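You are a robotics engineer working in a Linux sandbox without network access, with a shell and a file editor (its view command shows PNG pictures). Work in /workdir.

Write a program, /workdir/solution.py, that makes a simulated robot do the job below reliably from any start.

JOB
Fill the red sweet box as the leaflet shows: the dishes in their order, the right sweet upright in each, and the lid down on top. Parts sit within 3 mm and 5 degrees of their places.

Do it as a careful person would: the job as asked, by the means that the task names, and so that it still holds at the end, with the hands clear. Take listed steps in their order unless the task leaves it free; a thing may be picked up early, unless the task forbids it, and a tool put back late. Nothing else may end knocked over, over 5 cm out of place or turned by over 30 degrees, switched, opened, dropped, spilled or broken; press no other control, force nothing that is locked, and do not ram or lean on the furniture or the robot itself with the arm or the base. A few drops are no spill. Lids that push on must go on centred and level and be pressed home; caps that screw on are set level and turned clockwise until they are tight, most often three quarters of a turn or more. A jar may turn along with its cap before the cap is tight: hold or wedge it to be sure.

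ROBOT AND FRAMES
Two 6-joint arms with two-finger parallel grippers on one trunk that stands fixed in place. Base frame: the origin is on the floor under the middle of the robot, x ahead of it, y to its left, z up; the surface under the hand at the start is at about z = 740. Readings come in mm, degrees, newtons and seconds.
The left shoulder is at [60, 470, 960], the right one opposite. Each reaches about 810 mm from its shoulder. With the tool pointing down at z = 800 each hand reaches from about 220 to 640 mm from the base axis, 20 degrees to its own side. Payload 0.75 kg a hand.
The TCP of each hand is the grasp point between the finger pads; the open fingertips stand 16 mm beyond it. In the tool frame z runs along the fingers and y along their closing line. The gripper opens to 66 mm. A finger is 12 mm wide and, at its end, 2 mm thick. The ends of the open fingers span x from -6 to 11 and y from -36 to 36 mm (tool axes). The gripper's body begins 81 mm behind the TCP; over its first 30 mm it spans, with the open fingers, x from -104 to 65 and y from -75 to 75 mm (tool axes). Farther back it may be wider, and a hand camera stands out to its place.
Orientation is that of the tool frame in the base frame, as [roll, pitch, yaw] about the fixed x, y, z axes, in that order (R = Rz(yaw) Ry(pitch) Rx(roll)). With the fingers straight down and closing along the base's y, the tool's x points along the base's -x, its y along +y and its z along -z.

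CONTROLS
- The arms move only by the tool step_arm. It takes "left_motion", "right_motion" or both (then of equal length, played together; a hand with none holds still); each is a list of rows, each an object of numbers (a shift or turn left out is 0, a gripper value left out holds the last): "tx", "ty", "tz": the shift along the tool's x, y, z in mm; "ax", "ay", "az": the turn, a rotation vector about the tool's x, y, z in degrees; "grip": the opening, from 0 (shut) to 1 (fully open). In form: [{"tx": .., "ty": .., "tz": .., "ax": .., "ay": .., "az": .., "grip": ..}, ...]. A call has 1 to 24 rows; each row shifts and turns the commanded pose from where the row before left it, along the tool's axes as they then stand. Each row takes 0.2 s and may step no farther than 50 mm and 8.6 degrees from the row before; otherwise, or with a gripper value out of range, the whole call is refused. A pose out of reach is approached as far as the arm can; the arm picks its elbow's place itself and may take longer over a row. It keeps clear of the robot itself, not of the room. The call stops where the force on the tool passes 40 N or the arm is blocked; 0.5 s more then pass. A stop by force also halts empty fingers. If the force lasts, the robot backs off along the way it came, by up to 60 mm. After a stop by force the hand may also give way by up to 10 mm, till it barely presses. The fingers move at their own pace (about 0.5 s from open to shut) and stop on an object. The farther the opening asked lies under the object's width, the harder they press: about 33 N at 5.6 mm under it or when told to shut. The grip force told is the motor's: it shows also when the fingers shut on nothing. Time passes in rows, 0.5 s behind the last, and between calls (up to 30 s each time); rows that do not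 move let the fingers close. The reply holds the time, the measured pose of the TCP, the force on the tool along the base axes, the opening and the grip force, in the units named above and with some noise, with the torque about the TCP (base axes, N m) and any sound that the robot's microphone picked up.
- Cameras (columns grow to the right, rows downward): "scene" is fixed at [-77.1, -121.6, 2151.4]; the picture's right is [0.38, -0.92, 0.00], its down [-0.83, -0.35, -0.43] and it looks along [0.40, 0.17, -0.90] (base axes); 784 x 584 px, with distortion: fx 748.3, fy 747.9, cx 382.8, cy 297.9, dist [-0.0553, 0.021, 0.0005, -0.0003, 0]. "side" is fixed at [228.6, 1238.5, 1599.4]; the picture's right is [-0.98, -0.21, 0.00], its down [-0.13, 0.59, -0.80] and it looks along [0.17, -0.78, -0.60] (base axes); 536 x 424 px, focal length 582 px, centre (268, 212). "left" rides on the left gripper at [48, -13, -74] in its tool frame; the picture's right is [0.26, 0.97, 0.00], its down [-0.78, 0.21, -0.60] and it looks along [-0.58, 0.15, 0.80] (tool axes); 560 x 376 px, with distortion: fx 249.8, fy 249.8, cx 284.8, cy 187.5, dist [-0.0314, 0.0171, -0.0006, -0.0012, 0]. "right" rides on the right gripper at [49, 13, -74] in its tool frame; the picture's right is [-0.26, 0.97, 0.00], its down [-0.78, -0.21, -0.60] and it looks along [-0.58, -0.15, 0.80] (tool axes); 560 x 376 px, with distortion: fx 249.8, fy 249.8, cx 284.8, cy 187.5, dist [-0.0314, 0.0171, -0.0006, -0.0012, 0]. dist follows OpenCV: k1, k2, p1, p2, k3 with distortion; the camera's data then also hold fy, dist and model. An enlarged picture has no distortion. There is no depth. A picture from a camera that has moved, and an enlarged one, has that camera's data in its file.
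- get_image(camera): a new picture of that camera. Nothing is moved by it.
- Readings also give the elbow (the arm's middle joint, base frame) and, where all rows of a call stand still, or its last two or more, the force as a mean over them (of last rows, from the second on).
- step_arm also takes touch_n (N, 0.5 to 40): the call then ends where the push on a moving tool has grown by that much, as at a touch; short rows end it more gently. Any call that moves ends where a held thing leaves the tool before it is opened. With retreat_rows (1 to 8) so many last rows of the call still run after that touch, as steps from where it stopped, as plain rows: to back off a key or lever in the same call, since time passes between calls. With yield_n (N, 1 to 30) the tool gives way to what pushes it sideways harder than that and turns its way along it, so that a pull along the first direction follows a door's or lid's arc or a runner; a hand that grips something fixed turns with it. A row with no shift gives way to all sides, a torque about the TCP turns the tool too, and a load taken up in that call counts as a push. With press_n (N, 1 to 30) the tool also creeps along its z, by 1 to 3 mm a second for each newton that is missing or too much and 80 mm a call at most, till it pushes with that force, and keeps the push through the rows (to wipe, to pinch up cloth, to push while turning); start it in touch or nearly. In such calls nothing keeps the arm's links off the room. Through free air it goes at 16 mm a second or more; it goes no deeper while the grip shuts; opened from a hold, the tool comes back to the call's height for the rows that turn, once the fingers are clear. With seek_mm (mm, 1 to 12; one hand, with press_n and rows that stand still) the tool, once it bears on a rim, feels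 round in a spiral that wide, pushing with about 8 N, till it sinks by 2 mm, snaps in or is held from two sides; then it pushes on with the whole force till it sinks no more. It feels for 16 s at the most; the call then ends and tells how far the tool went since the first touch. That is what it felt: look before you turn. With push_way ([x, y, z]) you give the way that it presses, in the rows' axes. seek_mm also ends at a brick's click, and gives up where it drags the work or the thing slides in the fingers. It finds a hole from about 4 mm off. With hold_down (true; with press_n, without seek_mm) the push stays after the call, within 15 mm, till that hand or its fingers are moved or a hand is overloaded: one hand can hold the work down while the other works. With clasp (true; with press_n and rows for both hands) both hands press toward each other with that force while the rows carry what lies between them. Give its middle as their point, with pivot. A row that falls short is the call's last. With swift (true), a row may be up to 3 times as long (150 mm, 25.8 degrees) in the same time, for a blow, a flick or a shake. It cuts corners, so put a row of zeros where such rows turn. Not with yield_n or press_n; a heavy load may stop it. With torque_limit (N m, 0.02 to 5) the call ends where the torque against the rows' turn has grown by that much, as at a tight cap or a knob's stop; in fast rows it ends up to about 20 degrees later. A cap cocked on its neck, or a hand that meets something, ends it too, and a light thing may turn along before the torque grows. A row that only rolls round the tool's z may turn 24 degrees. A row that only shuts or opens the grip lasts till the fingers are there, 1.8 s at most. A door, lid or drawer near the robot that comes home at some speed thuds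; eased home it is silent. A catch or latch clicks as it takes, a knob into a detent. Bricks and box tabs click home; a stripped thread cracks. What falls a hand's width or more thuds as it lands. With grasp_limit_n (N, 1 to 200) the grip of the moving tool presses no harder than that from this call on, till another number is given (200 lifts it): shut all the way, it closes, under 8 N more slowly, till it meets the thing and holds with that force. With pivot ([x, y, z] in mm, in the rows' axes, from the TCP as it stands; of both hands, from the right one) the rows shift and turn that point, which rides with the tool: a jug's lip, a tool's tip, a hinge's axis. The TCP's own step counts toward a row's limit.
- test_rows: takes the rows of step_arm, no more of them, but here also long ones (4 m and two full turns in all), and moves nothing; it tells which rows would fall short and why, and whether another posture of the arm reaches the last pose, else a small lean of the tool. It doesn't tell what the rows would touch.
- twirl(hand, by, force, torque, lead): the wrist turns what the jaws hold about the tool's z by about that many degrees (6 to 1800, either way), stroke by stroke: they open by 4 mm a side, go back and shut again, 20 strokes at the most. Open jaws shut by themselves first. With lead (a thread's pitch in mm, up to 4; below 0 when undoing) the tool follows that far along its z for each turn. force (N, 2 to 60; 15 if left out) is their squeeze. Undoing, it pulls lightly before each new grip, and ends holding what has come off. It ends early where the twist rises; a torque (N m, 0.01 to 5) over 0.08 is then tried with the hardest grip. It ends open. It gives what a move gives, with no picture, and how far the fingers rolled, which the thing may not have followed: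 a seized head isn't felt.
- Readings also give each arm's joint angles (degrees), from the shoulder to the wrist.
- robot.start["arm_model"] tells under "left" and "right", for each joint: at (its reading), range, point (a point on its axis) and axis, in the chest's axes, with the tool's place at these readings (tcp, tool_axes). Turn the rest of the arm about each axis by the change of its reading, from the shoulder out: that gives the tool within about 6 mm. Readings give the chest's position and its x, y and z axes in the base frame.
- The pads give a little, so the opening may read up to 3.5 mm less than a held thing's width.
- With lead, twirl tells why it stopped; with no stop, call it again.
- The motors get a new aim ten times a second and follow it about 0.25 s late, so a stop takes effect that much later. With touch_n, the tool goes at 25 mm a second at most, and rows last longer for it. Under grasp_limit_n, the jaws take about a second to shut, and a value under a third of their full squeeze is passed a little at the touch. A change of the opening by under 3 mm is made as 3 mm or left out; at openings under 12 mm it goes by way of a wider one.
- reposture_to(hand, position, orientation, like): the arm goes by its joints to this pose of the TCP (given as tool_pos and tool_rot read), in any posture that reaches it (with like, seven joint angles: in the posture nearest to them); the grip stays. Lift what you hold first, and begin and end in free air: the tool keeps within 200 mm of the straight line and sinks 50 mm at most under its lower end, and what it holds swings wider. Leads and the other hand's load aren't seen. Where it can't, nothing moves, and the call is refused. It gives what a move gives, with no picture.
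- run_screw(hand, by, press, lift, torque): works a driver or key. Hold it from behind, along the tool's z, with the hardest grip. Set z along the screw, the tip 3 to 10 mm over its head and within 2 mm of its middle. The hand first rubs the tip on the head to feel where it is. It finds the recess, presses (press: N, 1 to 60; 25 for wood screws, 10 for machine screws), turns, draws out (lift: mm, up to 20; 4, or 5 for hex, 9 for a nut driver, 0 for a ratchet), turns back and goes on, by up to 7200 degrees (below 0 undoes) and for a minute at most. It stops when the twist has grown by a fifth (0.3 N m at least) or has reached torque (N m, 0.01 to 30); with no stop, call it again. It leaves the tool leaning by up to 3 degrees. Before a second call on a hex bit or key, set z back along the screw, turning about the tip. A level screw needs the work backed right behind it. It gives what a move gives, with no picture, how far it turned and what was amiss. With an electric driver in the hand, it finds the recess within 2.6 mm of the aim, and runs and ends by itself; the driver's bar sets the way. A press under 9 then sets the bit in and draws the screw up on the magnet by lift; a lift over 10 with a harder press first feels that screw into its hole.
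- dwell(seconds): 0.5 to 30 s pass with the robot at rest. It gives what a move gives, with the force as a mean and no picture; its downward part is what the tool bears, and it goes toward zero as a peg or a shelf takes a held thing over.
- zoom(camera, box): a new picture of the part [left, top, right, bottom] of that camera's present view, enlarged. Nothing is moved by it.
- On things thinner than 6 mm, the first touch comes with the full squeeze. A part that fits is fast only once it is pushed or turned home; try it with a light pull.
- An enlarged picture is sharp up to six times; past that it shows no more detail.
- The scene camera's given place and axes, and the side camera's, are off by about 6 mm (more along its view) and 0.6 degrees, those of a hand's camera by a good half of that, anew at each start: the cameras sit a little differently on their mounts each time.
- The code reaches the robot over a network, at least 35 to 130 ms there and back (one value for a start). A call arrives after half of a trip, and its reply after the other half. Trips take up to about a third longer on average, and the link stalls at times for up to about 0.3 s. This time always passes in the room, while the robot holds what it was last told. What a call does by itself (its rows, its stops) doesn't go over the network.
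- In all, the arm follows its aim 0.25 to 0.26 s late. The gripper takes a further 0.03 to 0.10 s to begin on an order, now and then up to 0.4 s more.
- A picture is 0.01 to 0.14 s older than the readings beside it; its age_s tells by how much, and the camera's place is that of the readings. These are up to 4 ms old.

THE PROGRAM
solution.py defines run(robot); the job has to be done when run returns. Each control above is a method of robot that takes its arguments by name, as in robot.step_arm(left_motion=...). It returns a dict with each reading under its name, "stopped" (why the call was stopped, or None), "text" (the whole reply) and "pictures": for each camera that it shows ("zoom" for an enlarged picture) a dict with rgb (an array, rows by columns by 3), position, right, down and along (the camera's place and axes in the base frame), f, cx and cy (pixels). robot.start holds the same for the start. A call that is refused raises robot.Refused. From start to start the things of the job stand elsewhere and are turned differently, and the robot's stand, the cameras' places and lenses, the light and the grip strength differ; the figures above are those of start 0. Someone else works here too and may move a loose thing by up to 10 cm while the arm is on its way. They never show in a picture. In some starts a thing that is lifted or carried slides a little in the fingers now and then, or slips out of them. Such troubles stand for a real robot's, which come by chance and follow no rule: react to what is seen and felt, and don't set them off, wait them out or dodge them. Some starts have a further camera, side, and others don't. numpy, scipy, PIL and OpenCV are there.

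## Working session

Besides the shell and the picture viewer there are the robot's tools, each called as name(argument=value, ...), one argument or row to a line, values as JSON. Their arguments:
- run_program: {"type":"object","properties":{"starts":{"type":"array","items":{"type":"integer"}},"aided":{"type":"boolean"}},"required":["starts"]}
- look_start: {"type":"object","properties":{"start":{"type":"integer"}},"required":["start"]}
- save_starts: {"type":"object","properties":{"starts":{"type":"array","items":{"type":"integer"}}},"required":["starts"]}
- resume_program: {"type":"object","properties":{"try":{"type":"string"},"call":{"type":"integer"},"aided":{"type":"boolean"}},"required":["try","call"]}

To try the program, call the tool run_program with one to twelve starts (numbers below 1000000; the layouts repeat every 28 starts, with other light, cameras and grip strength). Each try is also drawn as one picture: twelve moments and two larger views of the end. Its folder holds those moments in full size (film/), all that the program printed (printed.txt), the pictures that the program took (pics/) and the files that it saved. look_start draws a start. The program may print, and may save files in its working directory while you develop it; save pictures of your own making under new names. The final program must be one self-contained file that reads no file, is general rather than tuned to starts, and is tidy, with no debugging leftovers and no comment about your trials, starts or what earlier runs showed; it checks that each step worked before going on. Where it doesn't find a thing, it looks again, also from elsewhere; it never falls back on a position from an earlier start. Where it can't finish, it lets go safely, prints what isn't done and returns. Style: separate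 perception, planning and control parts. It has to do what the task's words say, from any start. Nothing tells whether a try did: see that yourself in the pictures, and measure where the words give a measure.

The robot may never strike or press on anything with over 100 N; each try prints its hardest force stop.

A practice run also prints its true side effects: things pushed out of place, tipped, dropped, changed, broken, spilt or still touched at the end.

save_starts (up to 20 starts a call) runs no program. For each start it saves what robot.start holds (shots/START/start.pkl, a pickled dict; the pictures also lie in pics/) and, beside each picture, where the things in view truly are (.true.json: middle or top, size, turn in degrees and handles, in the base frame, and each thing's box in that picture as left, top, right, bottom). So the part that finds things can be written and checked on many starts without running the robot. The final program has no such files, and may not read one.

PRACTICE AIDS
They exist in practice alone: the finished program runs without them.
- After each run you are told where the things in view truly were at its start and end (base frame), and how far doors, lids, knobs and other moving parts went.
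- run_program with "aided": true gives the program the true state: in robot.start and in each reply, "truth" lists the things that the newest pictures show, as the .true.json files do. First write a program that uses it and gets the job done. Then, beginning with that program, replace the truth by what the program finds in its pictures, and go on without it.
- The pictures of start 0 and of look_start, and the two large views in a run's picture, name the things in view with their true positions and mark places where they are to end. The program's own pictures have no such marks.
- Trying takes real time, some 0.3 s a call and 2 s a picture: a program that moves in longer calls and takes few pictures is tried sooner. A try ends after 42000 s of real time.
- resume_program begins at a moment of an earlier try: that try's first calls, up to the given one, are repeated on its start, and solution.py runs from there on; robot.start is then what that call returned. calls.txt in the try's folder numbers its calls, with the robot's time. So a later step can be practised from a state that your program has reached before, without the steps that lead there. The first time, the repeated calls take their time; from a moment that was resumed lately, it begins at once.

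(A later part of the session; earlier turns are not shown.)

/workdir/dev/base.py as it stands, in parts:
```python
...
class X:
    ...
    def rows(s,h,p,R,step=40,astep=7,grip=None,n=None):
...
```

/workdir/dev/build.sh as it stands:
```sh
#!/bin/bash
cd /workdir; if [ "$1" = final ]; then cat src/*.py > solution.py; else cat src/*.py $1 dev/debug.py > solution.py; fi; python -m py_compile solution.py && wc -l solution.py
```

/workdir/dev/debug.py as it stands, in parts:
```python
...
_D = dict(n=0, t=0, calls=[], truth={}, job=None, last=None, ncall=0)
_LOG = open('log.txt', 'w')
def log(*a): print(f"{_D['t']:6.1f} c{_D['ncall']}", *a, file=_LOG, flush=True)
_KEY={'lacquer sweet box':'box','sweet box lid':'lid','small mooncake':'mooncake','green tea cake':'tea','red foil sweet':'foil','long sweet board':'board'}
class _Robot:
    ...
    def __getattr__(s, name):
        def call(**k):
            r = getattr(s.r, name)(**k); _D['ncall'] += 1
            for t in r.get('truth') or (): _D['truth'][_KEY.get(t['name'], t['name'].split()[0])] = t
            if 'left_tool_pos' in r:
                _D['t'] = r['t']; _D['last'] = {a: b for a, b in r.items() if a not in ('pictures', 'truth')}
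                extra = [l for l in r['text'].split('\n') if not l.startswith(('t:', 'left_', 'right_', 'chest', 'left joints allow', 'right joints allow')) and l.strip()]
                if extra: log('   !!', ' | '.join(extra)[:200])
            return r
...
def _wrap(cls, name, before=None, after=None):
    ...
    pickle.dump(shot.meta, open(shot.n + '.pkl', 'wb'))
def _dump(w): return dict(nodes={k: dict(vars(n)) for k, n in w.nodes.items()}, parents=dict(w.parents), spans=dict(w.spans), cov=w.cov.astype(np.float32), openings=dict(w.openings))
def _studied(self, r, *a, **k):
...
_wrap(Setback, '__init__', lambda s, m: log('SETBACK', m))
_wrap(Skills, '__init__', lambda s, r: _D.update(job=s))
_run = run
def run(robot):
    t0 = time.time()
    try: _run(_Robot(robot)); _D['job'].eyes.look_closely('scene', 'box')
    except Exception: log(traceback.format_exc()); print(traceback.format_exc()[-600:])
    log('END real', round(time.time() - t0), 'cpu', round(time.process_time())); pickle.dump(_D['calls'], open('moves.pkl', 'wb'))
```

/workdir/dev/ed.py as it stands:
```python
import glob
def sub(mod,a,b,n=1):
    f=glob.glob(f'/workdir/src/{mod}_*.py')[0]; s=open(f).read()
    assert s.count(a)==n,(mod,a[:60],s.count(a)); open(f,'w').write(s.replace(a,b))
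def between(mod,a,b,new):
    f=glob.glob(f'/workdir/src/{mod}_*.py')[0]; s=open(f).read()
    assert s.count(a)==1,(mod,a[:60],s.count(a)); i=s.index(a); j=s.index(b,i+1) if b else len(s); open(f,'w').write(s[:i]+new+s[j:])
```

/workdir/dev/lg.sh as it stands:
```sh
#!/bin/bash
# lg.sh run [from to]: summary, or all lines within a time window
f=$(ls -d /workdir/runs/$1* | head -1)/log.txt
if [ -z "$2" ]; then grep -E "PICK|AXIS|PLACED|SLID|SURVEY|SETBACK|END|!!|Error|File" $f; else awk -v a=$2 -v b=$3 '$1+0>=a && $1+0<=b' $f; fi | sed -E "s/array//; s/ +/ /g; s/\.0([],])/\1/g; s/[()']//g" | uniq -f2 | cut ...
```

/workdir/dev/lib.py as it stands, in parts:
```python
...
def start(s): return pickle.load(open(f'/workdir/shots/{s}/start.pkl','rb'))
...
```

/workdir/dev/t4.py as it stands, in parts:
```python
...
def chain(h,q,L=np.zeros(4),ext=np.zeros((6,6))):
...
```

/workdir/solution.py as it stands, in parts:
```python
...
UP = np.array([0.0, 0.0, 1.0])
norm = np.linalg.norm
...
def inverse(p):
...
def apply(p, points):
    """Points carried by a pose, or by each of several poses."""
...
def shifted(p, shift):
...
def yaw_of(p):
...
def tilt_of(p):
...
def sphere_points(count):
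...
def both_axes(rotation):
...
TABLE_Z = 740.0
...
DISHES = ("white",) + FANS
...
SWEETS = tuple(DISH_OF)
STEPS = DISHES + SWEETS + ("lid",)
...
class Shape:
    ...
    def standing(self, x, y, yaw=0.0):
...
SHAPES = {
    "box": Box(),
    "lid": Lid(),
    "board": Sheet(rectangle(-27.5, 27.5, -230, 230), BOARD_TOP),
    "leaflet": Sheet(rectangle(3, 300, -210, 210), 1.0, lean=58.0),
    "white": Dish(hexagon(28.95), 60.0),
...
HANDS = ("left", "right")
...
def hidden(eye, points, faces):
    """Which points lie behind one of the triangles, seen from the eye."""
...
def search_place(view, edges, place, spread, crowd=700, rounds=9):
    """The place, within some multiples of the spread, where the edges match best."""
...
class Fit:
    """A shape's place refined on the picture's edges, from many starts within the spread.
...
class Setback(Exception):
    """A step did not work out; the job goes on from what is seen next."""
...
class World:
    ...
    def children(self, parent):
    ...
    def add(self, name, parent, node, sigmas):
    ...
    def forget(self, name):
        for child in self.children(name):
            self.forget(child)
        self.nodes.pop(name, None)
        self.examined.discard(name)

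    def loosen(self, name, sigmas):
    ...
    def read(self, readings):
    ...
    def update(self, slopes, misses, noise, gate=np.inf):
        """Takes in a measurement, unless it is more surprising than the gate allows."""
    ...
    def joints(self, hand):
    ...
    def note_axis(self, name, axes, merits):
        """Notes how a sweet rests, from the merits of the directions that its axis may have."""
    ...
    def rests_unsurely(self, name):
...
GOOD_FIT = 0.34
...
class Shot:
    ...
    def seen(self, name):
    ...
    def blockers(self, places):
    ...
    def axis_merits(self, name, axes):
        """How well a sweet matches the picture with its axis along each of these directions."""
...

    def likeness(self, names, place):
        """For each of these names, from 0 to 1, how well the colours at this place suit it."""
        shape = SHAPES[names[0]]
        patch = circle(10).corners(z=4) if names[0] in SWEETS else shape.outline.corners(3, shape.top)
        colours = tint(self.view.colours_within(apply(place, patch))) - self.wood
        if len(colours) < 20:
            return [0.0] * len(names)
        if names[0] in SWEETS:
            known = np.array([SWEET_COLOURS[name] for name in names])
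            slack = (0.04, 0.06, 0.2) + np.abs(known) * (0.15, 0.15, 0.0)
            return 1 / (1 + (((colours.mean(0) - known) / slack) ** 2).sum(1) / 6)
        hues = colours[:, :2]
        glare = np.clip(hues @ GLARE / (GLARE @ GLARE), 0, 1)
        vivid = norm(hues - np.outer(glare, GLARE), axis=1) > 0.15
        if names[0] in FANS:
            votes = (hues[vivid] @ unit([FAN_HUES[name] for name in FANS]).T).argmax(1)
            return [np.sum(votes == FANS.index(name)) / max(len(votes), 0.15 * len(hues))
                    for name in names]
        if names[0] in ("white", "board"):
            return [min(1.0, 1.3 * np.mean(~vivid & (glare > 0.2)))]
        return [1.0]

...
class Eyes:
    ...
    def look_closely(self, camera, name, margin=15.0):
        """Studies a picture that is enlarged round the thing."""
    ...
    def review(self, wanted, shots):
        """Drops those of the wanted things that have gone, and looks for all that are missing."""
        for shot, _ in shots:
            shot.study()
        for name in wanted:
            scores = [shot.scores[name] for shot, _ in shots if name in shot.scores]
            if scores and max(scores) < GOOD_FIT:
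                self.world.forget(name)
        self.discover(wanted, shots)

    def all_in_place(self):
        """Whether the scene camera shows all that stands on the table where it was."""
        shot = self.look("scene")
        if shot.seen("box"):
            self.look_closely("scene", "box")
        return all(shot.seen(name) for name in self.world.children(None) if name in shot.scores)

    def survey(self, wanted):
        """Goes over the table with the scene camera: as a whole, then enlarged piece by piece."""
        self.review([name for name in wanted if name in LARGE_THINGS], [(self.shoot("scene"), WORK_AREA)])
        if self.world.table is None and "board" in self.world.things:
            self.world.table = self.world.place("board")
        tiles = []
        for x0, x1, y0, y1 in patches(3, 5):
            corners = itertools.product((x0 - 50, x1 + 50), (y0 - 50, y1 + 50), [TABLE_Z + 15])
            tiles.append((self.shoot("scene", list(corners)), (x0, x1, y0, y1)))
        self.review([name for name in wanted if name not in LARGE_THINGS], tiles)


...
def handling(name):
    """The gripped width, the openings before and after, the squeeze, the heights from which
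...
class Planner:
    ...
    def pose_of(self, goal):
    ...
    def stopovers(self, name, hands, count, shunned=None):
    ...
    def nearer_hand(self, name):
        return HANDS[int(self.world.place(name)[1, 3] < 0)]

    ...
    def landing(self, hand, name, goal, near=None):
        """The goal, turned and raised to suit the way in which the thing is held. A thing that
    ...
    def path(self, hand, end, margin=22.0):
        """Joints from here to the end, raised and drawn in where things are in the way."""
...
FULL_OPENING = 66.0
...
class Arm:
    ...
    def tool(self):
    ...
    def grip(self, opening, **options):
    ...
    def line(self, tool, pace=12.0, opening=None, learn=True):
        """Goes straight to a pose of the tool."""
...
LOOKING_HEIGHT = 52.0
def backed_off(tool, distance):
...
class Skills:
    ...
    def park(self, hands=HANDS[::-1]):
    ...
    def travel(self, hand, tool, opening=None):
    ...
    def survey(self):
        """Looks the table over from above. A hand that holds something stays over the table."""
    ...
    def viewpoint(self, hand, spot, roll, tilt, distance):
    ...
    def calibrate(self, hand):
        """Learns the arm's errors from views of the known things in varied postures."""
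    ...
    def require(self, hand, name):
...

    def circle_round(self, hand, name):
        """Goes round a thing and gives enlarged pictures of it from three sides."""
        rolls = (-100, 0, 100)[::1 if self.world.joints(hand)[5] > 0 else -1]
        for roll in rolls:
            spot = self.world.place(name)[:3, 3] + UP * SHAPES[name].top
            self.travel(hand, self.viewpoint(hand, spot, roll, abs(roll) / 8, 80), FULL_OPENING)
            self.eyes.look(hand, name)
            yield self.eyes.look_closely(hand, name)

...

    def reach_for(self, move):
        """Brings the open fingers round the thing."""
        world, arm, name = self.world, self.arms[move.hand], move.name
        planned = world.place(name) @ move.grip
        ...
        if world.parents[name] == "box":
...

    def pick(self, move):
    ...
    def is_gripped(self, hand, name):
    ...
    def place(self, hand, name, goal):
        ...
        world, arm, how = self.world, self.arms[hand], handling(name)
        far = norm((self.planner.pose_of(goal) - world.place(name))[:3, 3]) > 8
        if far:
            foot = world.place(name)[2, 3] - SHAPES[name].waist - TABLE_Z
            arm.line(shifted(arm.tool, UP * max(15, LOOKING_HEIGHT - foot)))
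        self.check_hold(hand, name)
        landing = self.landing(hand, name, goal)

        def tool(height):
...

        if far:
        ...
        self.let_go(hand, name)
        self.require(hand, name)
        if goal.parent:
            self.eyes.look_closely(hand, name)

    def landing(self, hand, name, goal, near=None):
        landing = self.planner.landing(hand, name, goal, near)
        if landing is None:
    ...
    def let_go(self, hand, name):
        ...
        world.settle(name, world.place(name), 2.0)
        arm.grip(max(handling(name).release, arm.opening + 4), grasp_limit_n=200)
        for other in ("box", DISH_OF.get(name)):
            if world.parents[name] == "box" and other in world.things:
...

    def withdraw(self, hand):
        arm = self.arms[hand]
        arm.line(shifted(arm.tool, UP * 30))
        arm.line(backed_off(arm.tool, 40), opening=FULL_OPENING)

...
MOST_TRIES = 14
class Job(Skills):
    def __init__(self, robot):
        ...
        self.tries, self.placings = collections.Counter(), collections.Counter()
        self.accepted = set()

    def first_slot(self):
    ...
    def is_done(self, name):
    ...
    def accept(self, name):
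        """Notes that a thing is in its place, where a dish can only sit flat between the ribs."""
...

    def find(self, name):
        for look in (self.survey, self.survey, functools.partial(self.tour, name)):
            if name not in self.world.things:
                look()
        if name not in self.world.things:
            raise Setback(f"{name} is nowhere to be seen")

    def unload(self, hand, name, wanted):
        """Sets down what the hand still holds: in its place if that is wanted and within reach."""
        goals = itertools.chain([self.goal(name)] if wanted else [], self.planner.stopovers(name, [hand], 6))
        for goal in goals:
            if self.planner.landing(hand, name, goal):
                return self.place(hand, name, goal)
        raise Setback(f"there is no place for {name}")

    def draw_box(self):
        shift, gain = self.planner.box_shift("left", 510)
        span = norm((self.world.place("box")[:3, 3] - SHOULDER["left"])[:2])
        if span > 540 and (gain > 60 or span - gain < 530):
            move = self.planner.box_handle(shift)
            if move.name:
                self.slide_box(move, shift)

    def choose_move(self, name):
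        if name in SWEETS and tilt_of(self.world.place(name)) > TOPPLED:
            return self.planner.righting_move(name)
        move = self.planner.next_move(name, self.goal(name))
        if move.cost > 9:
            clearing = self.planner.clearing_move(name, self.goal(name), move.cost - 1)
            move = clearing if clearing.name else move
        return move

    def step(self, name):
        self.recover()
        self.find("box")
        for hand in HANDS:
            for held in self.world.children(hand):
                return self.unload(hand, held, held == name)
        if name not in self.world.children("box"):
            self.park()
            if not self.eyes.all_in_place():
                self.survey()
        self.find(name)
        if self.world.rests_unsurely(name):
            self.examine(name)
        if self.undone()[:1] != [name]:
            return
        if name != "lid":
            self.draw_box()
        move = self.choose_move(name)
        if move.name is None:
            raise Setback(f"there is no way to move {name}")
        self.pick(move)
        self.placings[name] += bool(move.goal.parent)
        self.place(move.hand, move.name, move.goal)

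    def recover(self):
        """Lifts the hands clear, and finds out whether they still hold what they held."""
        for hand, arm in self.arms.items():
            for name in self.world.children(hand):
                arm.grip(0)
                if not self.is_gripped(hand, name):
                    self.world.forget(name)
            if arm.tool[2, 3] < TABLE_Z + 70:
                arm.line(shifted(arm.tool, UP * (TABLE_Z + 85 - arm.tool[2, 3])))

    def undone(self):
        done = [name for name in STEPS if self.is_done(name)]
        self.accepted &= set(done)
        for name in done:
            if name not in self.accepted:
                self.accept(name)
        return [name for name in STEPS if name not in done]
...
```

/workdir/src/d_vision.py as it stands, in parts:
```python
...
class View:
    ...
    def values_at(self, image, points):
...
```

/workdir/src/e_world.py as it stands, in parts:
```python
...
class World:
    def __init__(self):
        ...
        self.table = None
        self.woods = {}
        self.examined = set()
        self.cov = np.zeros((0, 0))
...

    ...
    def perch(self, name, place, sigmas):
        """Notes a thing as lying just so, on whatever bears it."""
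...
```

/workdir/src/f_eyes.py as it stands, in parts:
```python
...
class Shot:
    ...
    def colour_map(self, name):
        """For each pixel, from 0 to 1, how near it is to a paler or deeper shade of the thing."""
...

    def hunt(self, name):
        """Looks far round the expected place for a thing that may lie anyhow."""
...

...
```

View /workdir/dev/m1.png

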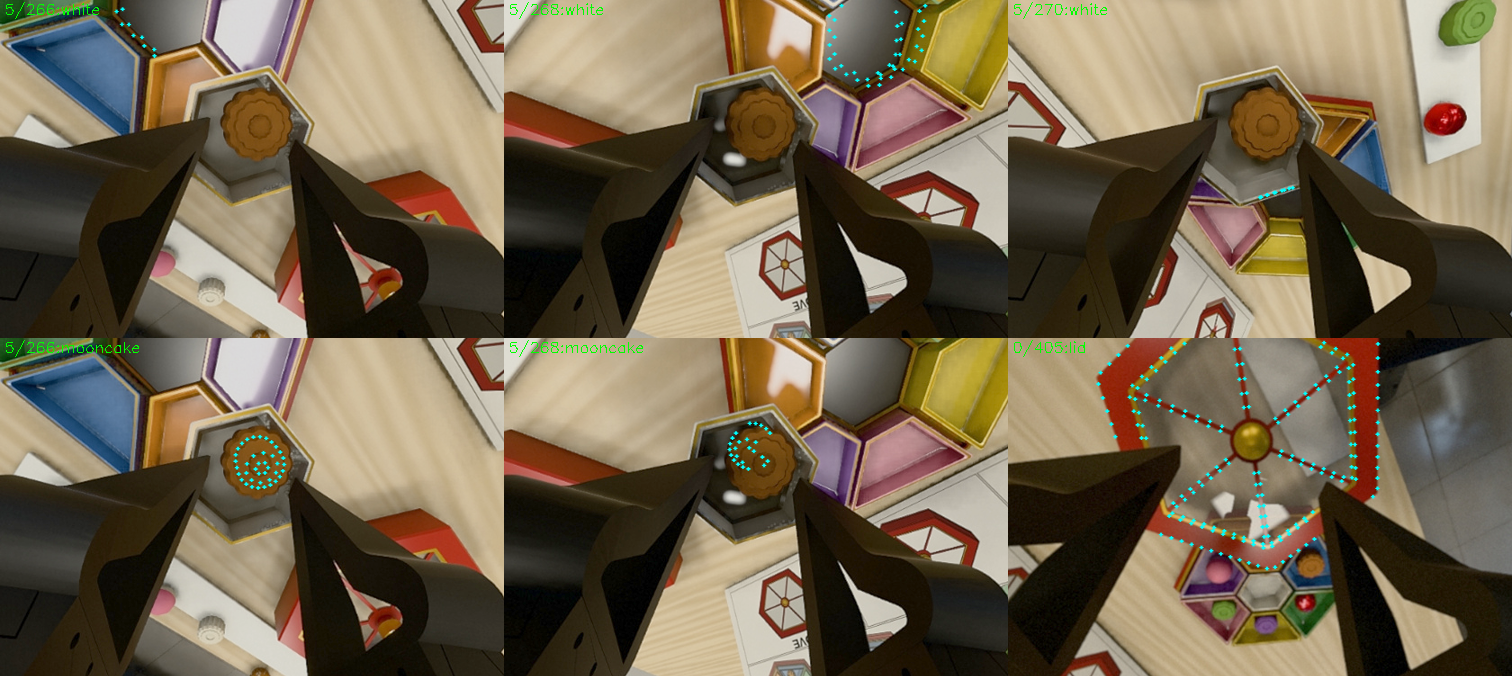

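```bash
cd /workdir/dev && cat > e.py <<'EOF'
from ed import *
between('f','    def hunt(self, name):','    def likeness','''    def hunt(self, name, guess):
        """Looks far round a guess for a thing that may lie anyhow, and notes it there if that
        matches better than the place that it had."""
        world, shape, camera = self.world, SHAPES[name], self.world.place(self.camera)
        turns = np.array((12, 12, 16)) * (name not in SWEETS) * min(1, 80 / shape.radius)
        spread = both_axes(camera[:3, :3].T) * np.r_[22, 22, 9, turns]
        colours, best = self.colour_map(name), (GOOD_FIT + 0.3, None)
        for seed in range(8):
            fit, share = self.fit_by_colour(name, inverse(camera) @ guess, spread, colours, seed)
            if fit and fit.score > max(GOOD_FIT, self.scores.get(name, 0) + 0.08) and fit.score + share > best[0]:
                if apply(camera @ fit.place, shape.surface)[:, 2].min() > TABLE_Z - 7:
                    best = fit.score + share, camera @ fit.place
        if best[1] is not None:
            world.perch(name, best[1], np.r_[3, 3, 5, turns / 4])
        return best[1] is not None

    def fit_by_colour(self, name, place, spread, colours, seed):
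        """One try at finding a thing: its fit, and the share of it that has its colour."""
        shape, fingers = SHAPES[name], self.blockers({})
        for scope in (1.0, 0.25, 0.0):
            edges, points = self.edges(name, place, fingers), shape.surface
            for faces in (apply(place, shape.faces), *fingers.values()):
                points = points[~hidden(np.zeros(3), apply(place, points), faces)]
            if min(len(edges), len(points)) < 14:
                return None, 0.0
            if scope:
                place = search_place(self.view, edges, place, spread * scope, (points, colours), seed)
        fit = Fit(self.view, edges, place, spread / 8, shape.roughness)
        return fit, self.view.values_at(colours, apply(fit.place, points)).mean()

''')
sub('f','''            if scores and max(scores) < GOOD_FIT:''','''            if scores and max(scores) < GOOD_FIT and name in self.world.children(None):''')
between('f','    def all_in_place','    def survey','''    def all_in_place(self):
        """Whether the scene camera shows all that stands on the table where it was."""
        shot = self.look("scene")
        doubtful = [name for name in self.world.children(None) if name == "box" or not shot.seen(name)]
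        return all(self.look_closely("scene", name, 50).scores.get(name, 1) > GOOD_FIT for name in doubtful)

''')
sub('e','''        self.nodes.pop(name, None)
        self.examined.discard(name)''','''        if name in self.nodes:
            place = self.place(name)
            self.last_seen[name] = shifted(SHAPES[name].standing(*place[:2, 3], yaw_of(place)), UP * 14)
            self.examined.discard(name)
            del self.nodes[name]

    def whereabouts(self, name):
        return self.place(name) if name in self.nodes else self.last_seen[name]''')
sub('e','        self.woods = {}\n','        self.woods, self.last_seen = {}, {}\n')
between('i','    def circle_round','    def reach_for','''    def view(self, hand, name, roll, distance):
        """Holds the hand's camera over a thing and studies its picture."""
        spot = self.world.whereabouts(name)[:3, 3] + UP * SHAPES[name].top
        self.travel(hand, self.viewpoint(hand, spot, roll, abs(roll) / 8, distance), FULL_OPENING)
        return self.eyes.look(hand, name)

    def examine(self, name):
        """Goes round a thing that may lean on others or lie on its side, till three views agree."""
        world, hand, guess = self.world, self.planner.nearer_hand(name), self.world.whereabouts(name)
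        axes, merits = np.vstack([guess[:3, 2], sphere_points(150)]), []
        if name in world.things:
            world.loosen(name, (1, 1, 6, 0, 0, 0))
        for roll in np.array((-100, 0, 100, 40, -40, -120)) * np.copysign(1, world.joints(hand)[5]):
            shot = self.view(hand, name, roll, 55 + 1.3 * SHAPES[name].radius + 30 * (name not in world.things))
            if shot.scores.get(name, 0) < 0.6 and shot.hunt(name, guess):
                merits = []
            if name in world.things:
                shot = self.eyes.look_closely(hand, name)
                merits += [name in SWEETS and shot.axis_merits(name, axes)] if shot.seen(name) else []
            if len(merits) == 3:
                break
        if len(merits) < 2:
            world.forget(name)
            raise Setback(f"{name} is not where it was")
        if name in SWEETS:
            world.note_axis(name, axes, sum(merits))
        world.examined.add(name)

''')
sub('i','''        far = norm((self.planner.pose_of(goal) - world.place(name))[:3, 3]) > 8
        if far:
            foot = world.place(name)[2, 3] - SHAPES[name].waist - TABLE_Z
            arm.line(shifted(arm.tool, UP * max(15, LOOKING_HEIGHT - foot)))
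''','''        far = goal.parent is None or norm((self.planner.pose_of(goal) - world.place(name))[:3, 3]) > 8
        if far:
            foot = apply(world.place(name), SHAPES[name].surface)[:, 2].min() - TABLE_Z
            arm.line(shifted(arm.tool, UP * max(25, LOOKING_HEIGHT - foot)))
''')
sub('i','''        self.require(hand, name)
        if goal.parent:
            self.eyes.look_closely(hand, name)
''','''        self.require(hand, name)
        if goal.parent and name in SWEETS:
            self.examine(name)
        elif goal.parent:
            self.eyes.look_closely(hand, name)
''')
sub('i','''        arm.grip(max(handling(name).release, arm.opening + 4), grasp_limit_n=200)
''','''        opening = max(handling(name).release, arm.opening + 4)
        arm.grip(opening, grasp_limit_n=200)
        if arm.opening < opening - 1:  # the fingers are jammed in a dish, and would lift it
            arm.grip(min(arm.opening - 1, opening - 3.1), grasp_limit_n=handling(name).force)
''')
sub('i','''        arm.line(shifted(arm.tool, UP * 30))
        arm.line(backed_off(arm.tool, 40), opening=FULL_OPENING)''','''        arm.line(shifted(arm.tool, UP * 30))
        arm.line(backed_off(arm.tool, 40), opening=FULL_OPENING)''')
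sub('g','HANDS[int(self.world.place(name)[1, 3] < 0)]','HANDS[int(self.world.whereabouts(name)[1, 3] < 0)]')
between('j','    def find(self, name):','    def draw_box','''    def find(self, name):
        """Looks from above, then close to where the thing was last, then all over the table."""
        near = [functools.partial(self.examine, name)] * (name in self.world.last_seen and name in STEPS)
        for look in (self.survey, *near, self.survey, functools.partial(self.tour, name)):
            if name not in self.world.things:
                self.attempt(look)
        if name not in self.world.things:
            self.unfound.add(name)
            raise Setback(f"{name} is nowhere to be seen")

    def look_round(self):
        """Makes sure of where all things are."""
        self.park()
        if not self.eyes.all_in_place():
            self.survey()
        for name in ("box",) + STEPS[::-1]:
            if name not in self.unfound:
                self.find(name)

    def audit(self):
        """Looks the filled box over, and drops from mind whatever does not show in its place."""
        unseen = set(DISHES + SWEETS)
        for roll in (0, -100, 100):
            if unseen:
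                shot = self.view(self.planner.nearer_hand("box"), "box", roll, 170)
                unseen = {name for name in unseen if not shot.seen(name)}
        for name in unseen:
            self.world.forget(name)
        self.audited = self.undone() == ["lid"]

    def unload(self, hand, name, wanted):
        """Sets down what the hand still holds: in its place if that is wanted and within reach."""
        goals = itertools.chain([self.goal(name)] if wanted else [], self.planner.stopovers(name, [hand], 6))
        for goal in goals:
            if self.planner.landing(hand, name, goal):
                return self.place(hand, name, goal)
        raise Setback(f"there is no place for {name}")

''')
between('j','    def step(self, name):','def run(robot)','''    def step(self, name):
        """Makes one move that brings this thing nearer to its place."""
        self.recover()
        self.find("box")
        for hand in HANDS:
            for held in self.world.children(hand):
                return self.unload(hand, held, held == name and self.setbacks < 3)
        if name not in self.world.children("box") or self.setbacks:
            self.look_round()
        self.find(name)
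        if name == "lid" and not self.audited:
            self.audit()
        if self.world.rests_unsurely(name) or self.setbacks > 1:
            self.examine(name)
        if self.undone()[:1] != [name]:
            return
        if name != "lid":
            self.draw_box()
        move = self.choose_move(name)
        if move.name is None:
            raise Setback(f"there is no way to move {name}")
        self.pick(move)
        self.placings[name] += bool(move.goal.parent)
        self.place(move.hand, move.name, move.goal)

    def attempt(self, action):
        """Whether an action went through. Poses low down at which it failed are avoided after."""
        try:
            action()
            return True
        except Setback as setback:
            print(setback)
            self.planner.mishaps += [arm.tool for arm in self.arms.values() if arm.tool[2, 3] < TABLE_Z + 70]
            return False

    def recover(self):
        """Finds out whether the hands still hold what they held, and lifts them clear."""
        for hand, arm in self.arms.items():
            rise = TABLE_Z + 85 - arm.tool[2, 3]
            for name in self.world.children(hand):
                arm.grip(0)
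                if not self.is_gripped(hand, name):
                    self.world.forget(name)
                    rise = max(rise, 0) + 40
            if rise > 15:
                arm.line(shifted(arm.tool, UP * rise))

    def undone(self):
        steps = ("lid",) if self.audited else STEPS
        done = [name for name in steps if self.is_done(name)]
        self.accepted &= set(done)
        for name in done:
            if name not in self.accepted:
                self.accept(name)
        return [name for name in steps if name not in done]

    def do(self):
        self.survey()
        for hand in HANDS[::-1]:
            self.calibrate(hand)
        while self.undone() and self.tries[self.undone()[0]] < MOST_TRIES:
            name = self.undone()[0]
            self.tries[name] += 1
            self.setbacks = 0 if self.attempt(functools.partial(self.step, name)) else self.setbacks + 1
        self.park()
        print("Not done:", self.undone())


''')
sub('j','        self.accepted = set()\n','        self.accepted, self.unfound = set(), set()\n        self.audited, self.setbacks = False, 0\n')
EOF
python e.py; python - <<'EOF'
s=open('debug.py').read()
s=s.replace("_wrap(Skills, '__init__'","""def _tr(name): t = _D['truth'].get(name, {}); return f"TRUE {t.get('centre')} {t.get('tilt')} {t.get('yaw')}"
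_wrap(Shot, 'hunt', lambda s, name, guess: (s.meta.update(hunt=(name, guess)), pickle.dump(s.meta, open(s.n + '.pkl', 'wb'))), lambda s, r, name, guess: log('  HUNT', s.n, name, r and (s.world.place(name)[:3, 3], round(tilt_of(s.world.place(name))), round(yaw_of(s.world.place(name)))), _tr(name)))
_wrap(Skills, 'examine', after=lambda s, r, name: name in SWEETS or log('EXAMINED', name, s.world.place(name)[:3, 3], round(tilt_of(s.world.place(name))), round(yaw_of(s.world.place(name))), _tr(name)))
_wrap(Job, 'audit', after=lambda s, r: log('AUDIT', s.audited))
_wrap(Skills, '__init__'""")
s=s.replace("'right joints allow')","'right joints allow', 'stops so far')")
s=s.replace("openings=dict(w.openings))","openings=dict(w.openings), extra=dict(table=w.table, woods=dict(w.woods)))")
s=s.replace("def log(*a): print(","_print = print\ndef print(*a):\n    if not isinstance(a[0], Exception): _print(*a)\ndef log(*a): _print(")
open('debug.py','w').write(s)
EOF
cat > drop.py <<'EOF'


_travel = Skills.travel; _follow_ = Arm.follow; _play = Arm.play; _DROP = dict(seen=set(), cut=None, open=False, rng=None)
def _t(s, hand, tool, opening=None):
    if _DROP['rng'] is None: _DROP['rng'] = np.random.default_rng(int(abs(s.arms[hand].robot.start['left_tool_pos'][0]) * 10) + SEED)
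    for name in s.world.children(hand):
        if name not in _DROP['seen'] and _DROP['rng'].random() < (.75 if hand == 'left' else .25):
            _DROP['cut'] = _DROP['rng'].uniform(.4, 1)
        if hand == 'left' or _DROP['cut']: _DROP['seen'].add(name)
    _travel(s, hand, tool, opening)
def _f(s, path, pace, *a, **k):
    cut, _DROP['cut'] = _DROP['cut'], None
    if not cut: return _follow_(s, path, pace, *a, **k)
    _DROP['open'] = True
    _follow_(s, path[:max(1, int(len(path) * cut))], pace, *a, **k)
    raise Setback('INJECTED DROP')
def _p(s, rows, **k):
    if _DROP['open']: _DROP['open'] = False; rows[max(0, len(rows) - 4)]['grip'] = (s.opening + 14) / 66; k['grasp_limit_n'] = 200
    _play(s, rows, **k)
Skills.travel = _t; Arm.follow = _f; Arm.play = _p; SEED = 0
EOF
sed -i 's/PICK|AXIS|/PICK|AXIS|HUNT|EXAMINED|AUDIT|/; s/SURVEY|/SURVEY.*missing \\[[^]]|/' lg.sh; cd ..; dev/build.sh dev/drop.py; python -m pyflakes solution.py 2>&1 | head
```

```text
2339 solution.py
python3.13: No module named pyflakes
```

run_program(
  starts=[31,33,35,42,47],
  aided=true,
)

```text
start 31: the program ran to its end; ended at 865 s after 549 calls; force stops 0; side effects: none; picture: runs/014_start31/film.png
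truly, at the start (base frame, mm): lacquer sweet box middle [576.0, 109.0, 748.0], turned -86.0 degrees; white centre dish middle [379.0, 190.0, 753.0], turned -90.0 degrees; pink fan dish middle [513.0, 470.0, 753.0], turned -93.0 degrees; yellow fan dish middle [430.0, 285.0, 753.0], turned -177.0 degrees; green fan dish middle [720.0, 347.0, 753.0], turned -34.0 degrees; blue fan dish middle [399.0, 382.0, 753.0], turned 91.0 degrees; orange fan dish middle [585.0, 311.0, 753.0], turned -93.0 degrees; purple fan dish middle [630.0, 535.0, 753.0], turned 120.0 degrees; small mooncake middle [432.0, -25.0, 755.0], turned 64.0 degrees; green tea cake middle [354.0, -10.0, 749.0], turned -82.0 degrees; taro cake middle [401.0, -354.0, 752.0], turned 36.0 degrees; red foil sweet middle [398.0, 60.0, 756.0], turned -178.0 degrees; sesame ball middle [427.0, -270.0, 759.0], turned -157.0 degrees; almond cake middle [476.0, -390.0, 748.0], turned 12.0 degrees; peach bun middle [363.0, -64.0, 757.0], turned 100.0 degrees; sweet box lid middle [612.0, -232.0, 770.0], turned -90.0 degrees
truly, at the end (base frame, mm): lacquer sweet box middle [489.0, 190.0, 748.0], turned -86.0 degrees; white centre dish middle [488.0, 190.0, 758.0], turned -26.0 degrees; pink fan dish middle [564.0, 327.0, 779.0], turned -89.0 degrees; yellow fan dish middle [517.0, 245.0, 758.0], turned -26.0 degrees; green fan dish middle [454.0, 242.0, 758.0], turned 34.0 degrees; blue fan dish middle [399.0, 382.0, 753.0], turned 91.0 degrees; orange fan dish middle [585.0, 311.0, 753.0], turned -93.0 degrees; purple fan dish middle [630.0, 535.0, 753.0], turned 120.0 degrees; small mooncake middle [427.0, -24.0, 752.0], turned 63.0 degrees; green tea cake middle [337.0, -11.0, 749.0], turned -76.0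 degrees; taro cake middle [401.0, -354.0, 752.0], turned 36.0 degrees; red foil sweet middle [374.0, 59.0, 756.0], turned -175.0 degrees; sesame ball middle [423.0, -269.0, 759.0], turned -154.0 degrees; almond cake middle [476.0, -390.0, 748.0], turned 12.0 degrees; peach bun middle [349.0, -64.0, 758.0], turned 103.0 degrees; sweet box lid middle [612.0, -232.0, 770.0], turned -90.0 degrees
Not done: ['pink', 'purple', 'orange', 'blue', 'mooncake', 'taro', 'tea', 'sesame', 'foil', 'peach', 'almond', 'lid']

start 33: the program ran to its end; ended at 1102 s after 826 calls; force stops 0; side effects: none; picture: runs/014_start33/film.png
truly, at the start (base frame, mm): lacquer sweet box middle [502.0, 217.0, 748.0], turned -79.0 degrees; white centre dish middle [319.0, 270.0, 753.0], turned -72.0 degrees; pink fan dish middle [418.0, 531.0, 753.0], turned -70.0 degrees; yellow fan dish middle [348.0, 385.0, 753.0], turned -88.0 degrees; green fan dish middle [582.0, 498.0, 753.0], turned -4.0 degrees; blue fan dish middle [281.0, 538.0, 753.0], turned 58.0 degrees; orange fan dish middle [477.0, 408.0, 753.0], turned -97.0 degrees; purple fan dish middle [466.0, 695.0, 753.0], turned -64.0 degrees; small mooncake middle [576.0, 67.0, 749.0], turned 44.0 degrees; green tea cake middle [344.0, 95.0, 755.0], turned -162.0 degrees; taro cake middle [549.0, -311.0, 749.0], turned 23.0 degrees; red foil sweet middle [352.0, 170.0, 756.0], turned 16.0 degrees; sesame ball middle [349.0, -156.0, 753.0], turned -71.0 degrees; almond cake middle [358.0, -31.0, 754.0], turned 168.0 degrees; peach bun middle [344.0, 40.0, 760.0], turned -174.0 degrees; sweet box lid middle [538.0, -100.0, 770.0], turned -78.0 degrees
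truly, at the end (base frame, mm): lacquer sweet box middle [560.0, 378.0, 748.0], turned -74.0 degrees; white centre dish middle [560.0, 377.0, 758.0], turned -75.0 degrees; pink fan dish middle [620.0, 395.0, 758.0], turned -74.0 degrees; yellow fan dish middle [576.0, 438.0, 758.0], turned -13.0 degrees; green fan dish middle [515.0, 421.0, 758.0], turned 45.0 degrees; blue fan dish middle [281.0, 538.0, 753.0], turned 58.0 degrees; orange fan dish middle [535.0, 508.0, 769.0], turned 175.0 degrees; purple fan dish middle [604.0, 334.0, 758.0], turned -134.0 degrees; small mooncake middle [576.0, 67.0, 749.0], turned 44.0 degrees; green tea cake middle [344.0, 95.0, 755.0], turned -162.0 degrees; taro cake middle [549.0, -311.0, 749.0], turned 23.0 degrees; red foil sweet middle [352.0, 170.0, 756.0], turned 16.0 degrees; sesame ball middle [349.0, -156.0, 753.0], turned -71.0 degrees; almond cake middle [358.0, -31.0, 754.0], turned 168.0 degrees; peach bun middle [344.0, 40.0, 760.0], turned -174.0 degrees; sweet box lid middle [538.0, -100.0, 770.0], turned -78.0 degrees
Not done: ['orange', 'blue', 'mooncake', 'taro', 'tea', 'sesame', 'foil', 'peach', 'almond', 'lid']

start 35: the program ran to its end; ended at 1086 s after 724 calls; force stops 0; side effects: none; picture: runs/014_start35/film.png
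truly, at the start (base frame, mm): lacquer sweet box middle [567.0, 136.0, 748.0], turned -85.0 degrees; white centre dish middle [397.0, 194.0, 753.0], turned -85.0 degrees; pink fan dish middle [480.0, 561.0, 753.0], turned -104.0 degrees; yellow fan dish middle [360.0, 299.0, 753.0], turned -83.0 degrees; green fan dish middle [606.0, 407.0, 753.0], turned 157.0 degrees; blue fan dish middle [355.0, 465.0, 753.0], turned -70.0 degrees; orange fan dish middle [469.0, 329.0, 753.0], turned -80.0 degrees; purple fan dish middle [676.0, 533.0, 753.0], turned 3.0 degrees; small mooncake middle [456.0, -177.0, 753.0], turned 101.0 degrees; green tea cake middle [441.0, -51.0, 753.0], turned -70.0 degrees; taro cake middle [634.0, -370.0, 749.0], turned 123.0 degrees; red foil sweet middle [353.0, 116.0, 754.0], turned 51.0 degrees; sesame ball middle [405.0, -378.0, 753.0], turned -53.0 degrees; almond cake middle [396.0, -247.0, 754.0], turned -41.0 degrees; peach bun middle [330.0, 12.0, 754.0], turned -146.0 degrees; sweet box lid middle [594.0, -162.0, 770.0], turned -84.0 degrees
truly, at the end (base frame, mm): lacquer sweet box middle [524.0, 244.0, 748.0], turned -86.0 degrees; white centre dish middle [523.0, 244.0, 758.0], turned -26.0 degrees; pink fan dish middle [586.0, 248.0, 758.0], turned -87.0 degrees; yellow fan dish middle [551.0, 300.0, 758.0], turned -26.0 degrees; green fan dish middle [489.0, 296.0, 758.0], turned 34.0 degrees; blue fan dish middle [355.0, 465.0, 753.0], turned -70.0 degrees; orange fan dish middle [388.0, 259.0, 769.0], turned -76.0 degrees; purple fan dish middle [559.0, 192.0, 758.0], turned -146.0 degrees; small mooncake middle [456.0, -177.0, 753.0], turned 101.0 degrees; green tea cake middle [441.0, -51.0, 753.0], turned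 -70.0 degrees; taro cake middle [634.0, -370.0, 749.0], turned 123.0 degrees; red foil sweet middle [353.0, 116.0, 754.0], turned 51.0 degrees; sesame ball middle [405.0, -378.0, 753.0], turned -53.0 degrees; almond cake middle [396.0, -247.0, 754.0], turned -41.0 degrees; peach bun middle [330.0, 12.0, 754.0], turned -146.0 degrees; sweet box lid middle [594.0, -162.0, 770.0], turned -84.0 degrees
Not done: ['orange', 'blue', 'mooncake', 'taro', 'tea', 'sesame', 'foil', 'peach', 'almond', 'lid']

start 42: the program ran to its end; ended at 838 s after 601 calls; force stops 0; side effects: sb mooncake sweet broken; picture: runs/014_start42/film.png
truly, at the start (base frame, mm): lacquer sweet box middle [501.0, 125.0, 748.0], turned -78.0 degrees; white centre dish middle [289.0, 224.0, 753.0], turned -56.0 degrees; pink fan dish middle [401.0, 440.0, 753.0], turned -149.0 degrees; yellow fan dish middle [279.0, 318.0, 753.0], turned 17.0 degrees; green fan dish middle [528.0, 362.0, 753.0], turned -82.0 degrees; blue fan dish middle [264.0, 557.0, 753.0], turned 179.0 degrees; orange fan dish middle [398.0, 294.0, 753.0], turned -78.0 degrees; purple fan dish middle [565.0, 549.0, 753.0], turned 85.0 degrees; small mooncake middle [324.0, -137.0, 755.0], turned 176.0 degrees; green tea cake middle [317.0, 26.0, 755.0], turned -79.0 degrees; taro cake middle [453.0, -314.0, 749.0], turned 111.0 degrees; red foil sweet middle [353.0, 151.0, 750.0], turned 45.0 degrees; sesame ball middle [362.0, -329.0, 759.0], turned 143.0 degrees; almond cake middle [319.0, -212.0, 748.0], turned -129.0 degrees; peach bun middle [307.0, -53.0, 760.0], turned 44.0 degrees; sweet box lid middle [547.0, -130.0, 770.0], turned -74.0 degrees
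truly, at the end (base frame, mm): lacquer sweet box middle [484.0, 158.0, 748.0], turned -78.0 degrees; white centre dish middle [484.0, 158.0, 758.0], turned -18.0 degrees; pink fan dish middle [544.0, 171.0, 758.0], turned -78.0 degrees; yellow fan dish middle [504.0, 218.0, 758.0], turned -18.0 degrees; green fan dish middle [441.0, 204.0, 758.0], turned 43.0 degrees; blue fan dish middle [423.0, 145.0, 758.0], turned 102.0 degrees; orange fan dish middle [465.0, 98.0, 758.0], turned 162.0 degrees; purple fan dish middle [527.0, 112.0, 758.0], turned -138.0 degrees; small mooncake middle [458.0, 38.0, 750.0], turned 173.0 degrees; green tea cake middle [317.0, 26.0, 755.0], turned -79.0 degrees; taro cake middle [453.0, -314.0, 749.0], turned 111.0 degrees; red foil sweet middle [363.0, 116.0, 750.0], turned 66.0 degrees; sesame ball middle [362.0, -329.0, 759.0], turned 143.0 degrees; almond cake middle [319.0, -212.0, 748.0], turned -129.0 degrees; peach bun middle [307.0, -53.0, 760.0], turned 44.0 degrees; sweet box lid middle [547.0, -130.0, 770.0], turned -74.0 degrees
Not done: ['mooncake', 'taro', 'tea', 'sesame', 'foil', 'peach', 'almond', 'lid']

start 47: the program ran to its end; ended at 1114 s after 767 calls; force stops 0; side effects: none; picture: runs/014_start47/film.png
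truly, at the start (base frame, mm): lacquer sweet box middle [494.0, 75.0, 748.0], turned -85.0 degrees; white centre dish middle [315.0, 156.0, 753.0], turned -82.0 degrees; pink fan dish middle [531.0, 547.0, 753.0], turned -125.0 degrees; yellow fan dish middle [299.0, 262.0, 753.0], turned -116.0 degrees; green fan dish middle [544.0, 281.0, 753.0], turned -84.0 degrees; blue fan dish middle [349.0, 543.0, 753.0], turned 35.0 degrees; orange fan dish middle [450.0, 293.0, 753.0], turned -88.0 degrees; purple fan dish middle [666.0, 368.0, 753.0], turned 1.0 degrees; small mooncake middle [310.0, -219.0, 749.0], turned -53.0 degrees; green tea cake middle [292.0, -74.0, 749.0], turned -91.0 degrees; taro cake middle [475.0, -467.0, 749.0], turned 41.0 degrees; red foil sweet middle [329.0, 88.0, 756.0], turned 12.0 degrees; sesame ball middle [441.0, -111.0, 755.0], turned 95.0 degrees; almond cake middle [450.0, -385.0, 748.0], turned -127.0 degrees; peach bun middle [319.0, 27.0, 760.0], turned 76.0 degrees; sweet box lid middle [536.0, -209.0, 770.0], turned -79.0 degrees
truly, at the end (base frame, mm): lacquer sweet box middle [454.0, 139.0, 748.0], turned -85.0 degrees; white centre dish middle [454.0, 140.0, 758.0], turned -145.0 degrees; pink fan dish middle [531.0, 547.0, 753.0], turned -125.0 degrees; yellow fan dish middle [480.0, 197.0, 758.0], turned -25.0 degrees; green fan dish middle [419.0, 190.0, 758.0], turned 36.0 degrees; blue fan dish middle [349.0, 543.0, 753.0], turned 35.0 degrees; orange fan dish middle [450.0, 293.0, 753.0], turned -88.0 degrees; purple fan dish middle [666.0, 368.0, 753.0], turned 1.0 degrees; small mooncake middle [310.0, -219.0, 749.0], turned -53.0 degrees; green tea cake middle [292.0, -74.0, 749.0], turned -91.0 degrees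; taro cake middle [475.0, -467.0, 749.0], turned 41.0 degrees; red foil sweet middle [329.0, 88.0, 756.0], turned 12.0 degrees; sesame ball middle [441.0, -111.0, 755.0], turned 95.0 degrees; almond cake middle [450.0, -385.0, 748.0], turned -127.0 degrees; peach bun middle [319.0, 27.0, 760.0], turned 76.0 degrees; sweet box lid middle [536.0, -209.0, 770.0], turned -79.0 degrees
Not done: ['pink', 'purple', 'orange', 'blue', 'mooncake', 'taro', 'tea', 'sesame', 'foil', 'peach', 'almond', 'lid']
```

```bash
cd /workdir && ls && ls runs 2>/dev/null | tail -20; wc -l src/*.py; cat dev/lg.sh; cat dev/build.sh
```

```text
__pycache__
dev
pics
runs
shots
solution.py
src
start0
008_start12
009_start12
010_start12
011_start12
011_start3
011_start7
012_start14
012_start19
012_start2
013_start0
013_start14
013_start19
013_start3
013_start5
013_start7
014_start31
014_start33
014_start35
014_start42
014_start47
   116 src/a_geometry.py
   332 src/b_parts.py
    72 src/c_kinematics.py
   226 src/d_vision.py
   276 src/e_world.py
   366 src/f_eyes.py
   322 src/g_planning.py
   121 src/h_control.py
   234 src/i_skills.py
   180 src/j_job.py
  2245 total
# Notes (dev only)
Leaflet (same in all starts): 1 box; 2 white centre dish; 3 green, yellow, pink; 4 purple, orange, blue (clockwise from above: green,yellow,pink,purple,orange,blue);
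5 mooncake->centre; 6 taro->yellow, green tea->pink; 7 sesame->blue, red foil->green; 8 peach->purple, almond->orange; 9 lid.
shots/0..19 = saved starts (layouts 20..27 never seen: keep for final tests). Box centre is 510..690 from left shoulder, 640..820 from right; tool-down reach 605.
Arm = ViperX/ALOHA2 (upper 300+60 offset, fore 300, wrist->TCP 200); dev/base.py has fk/ik + experiment helper X. Calls start from last COMMANDED pose.
Joint hysteresis (q-qcmd, deg): q1 +-.36, q2 .7+-.8, q3 -.25+-.55, q4..6 +-.25; decaying dither (8 rows) gives ~0.8mm sigma. runs/004_start0 has close-ups (*.png+*.pkl).
Keep prints short (run_program replies are long). Sim runs about real time.
#!/bin/bash
# lg.sh run [from to]: summary, or all lines within a time window
f=$(ls -d /workdir/runs/$1* | head -1)/log.txt
if [ -z "$2" ]; then grep -E "PICK|AXIS|HUNT|EXAMINED|AUDIT|PLACED|SLID|SURVEY.*missing \[[^]]|SETBACK|END|!!|Error|File" $f; else awk -v a=$2 -v b=$3 '$1+0>=a && $1+0<=b' $f; fi | sed -E "s/array//; s/ +/ /g; s/\.0([],])/\1/g; s/[()']//g" | uniq -f2 | cut -c1-200
#!/bin/bash
cd /workdir; if [ "$1" = final ]; then cat src/*.py > solution.py; else cat src/*.py $1 dev/debug.py > solution.py; fi; python -m py_compile solution.py && wc -l solution.py
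```

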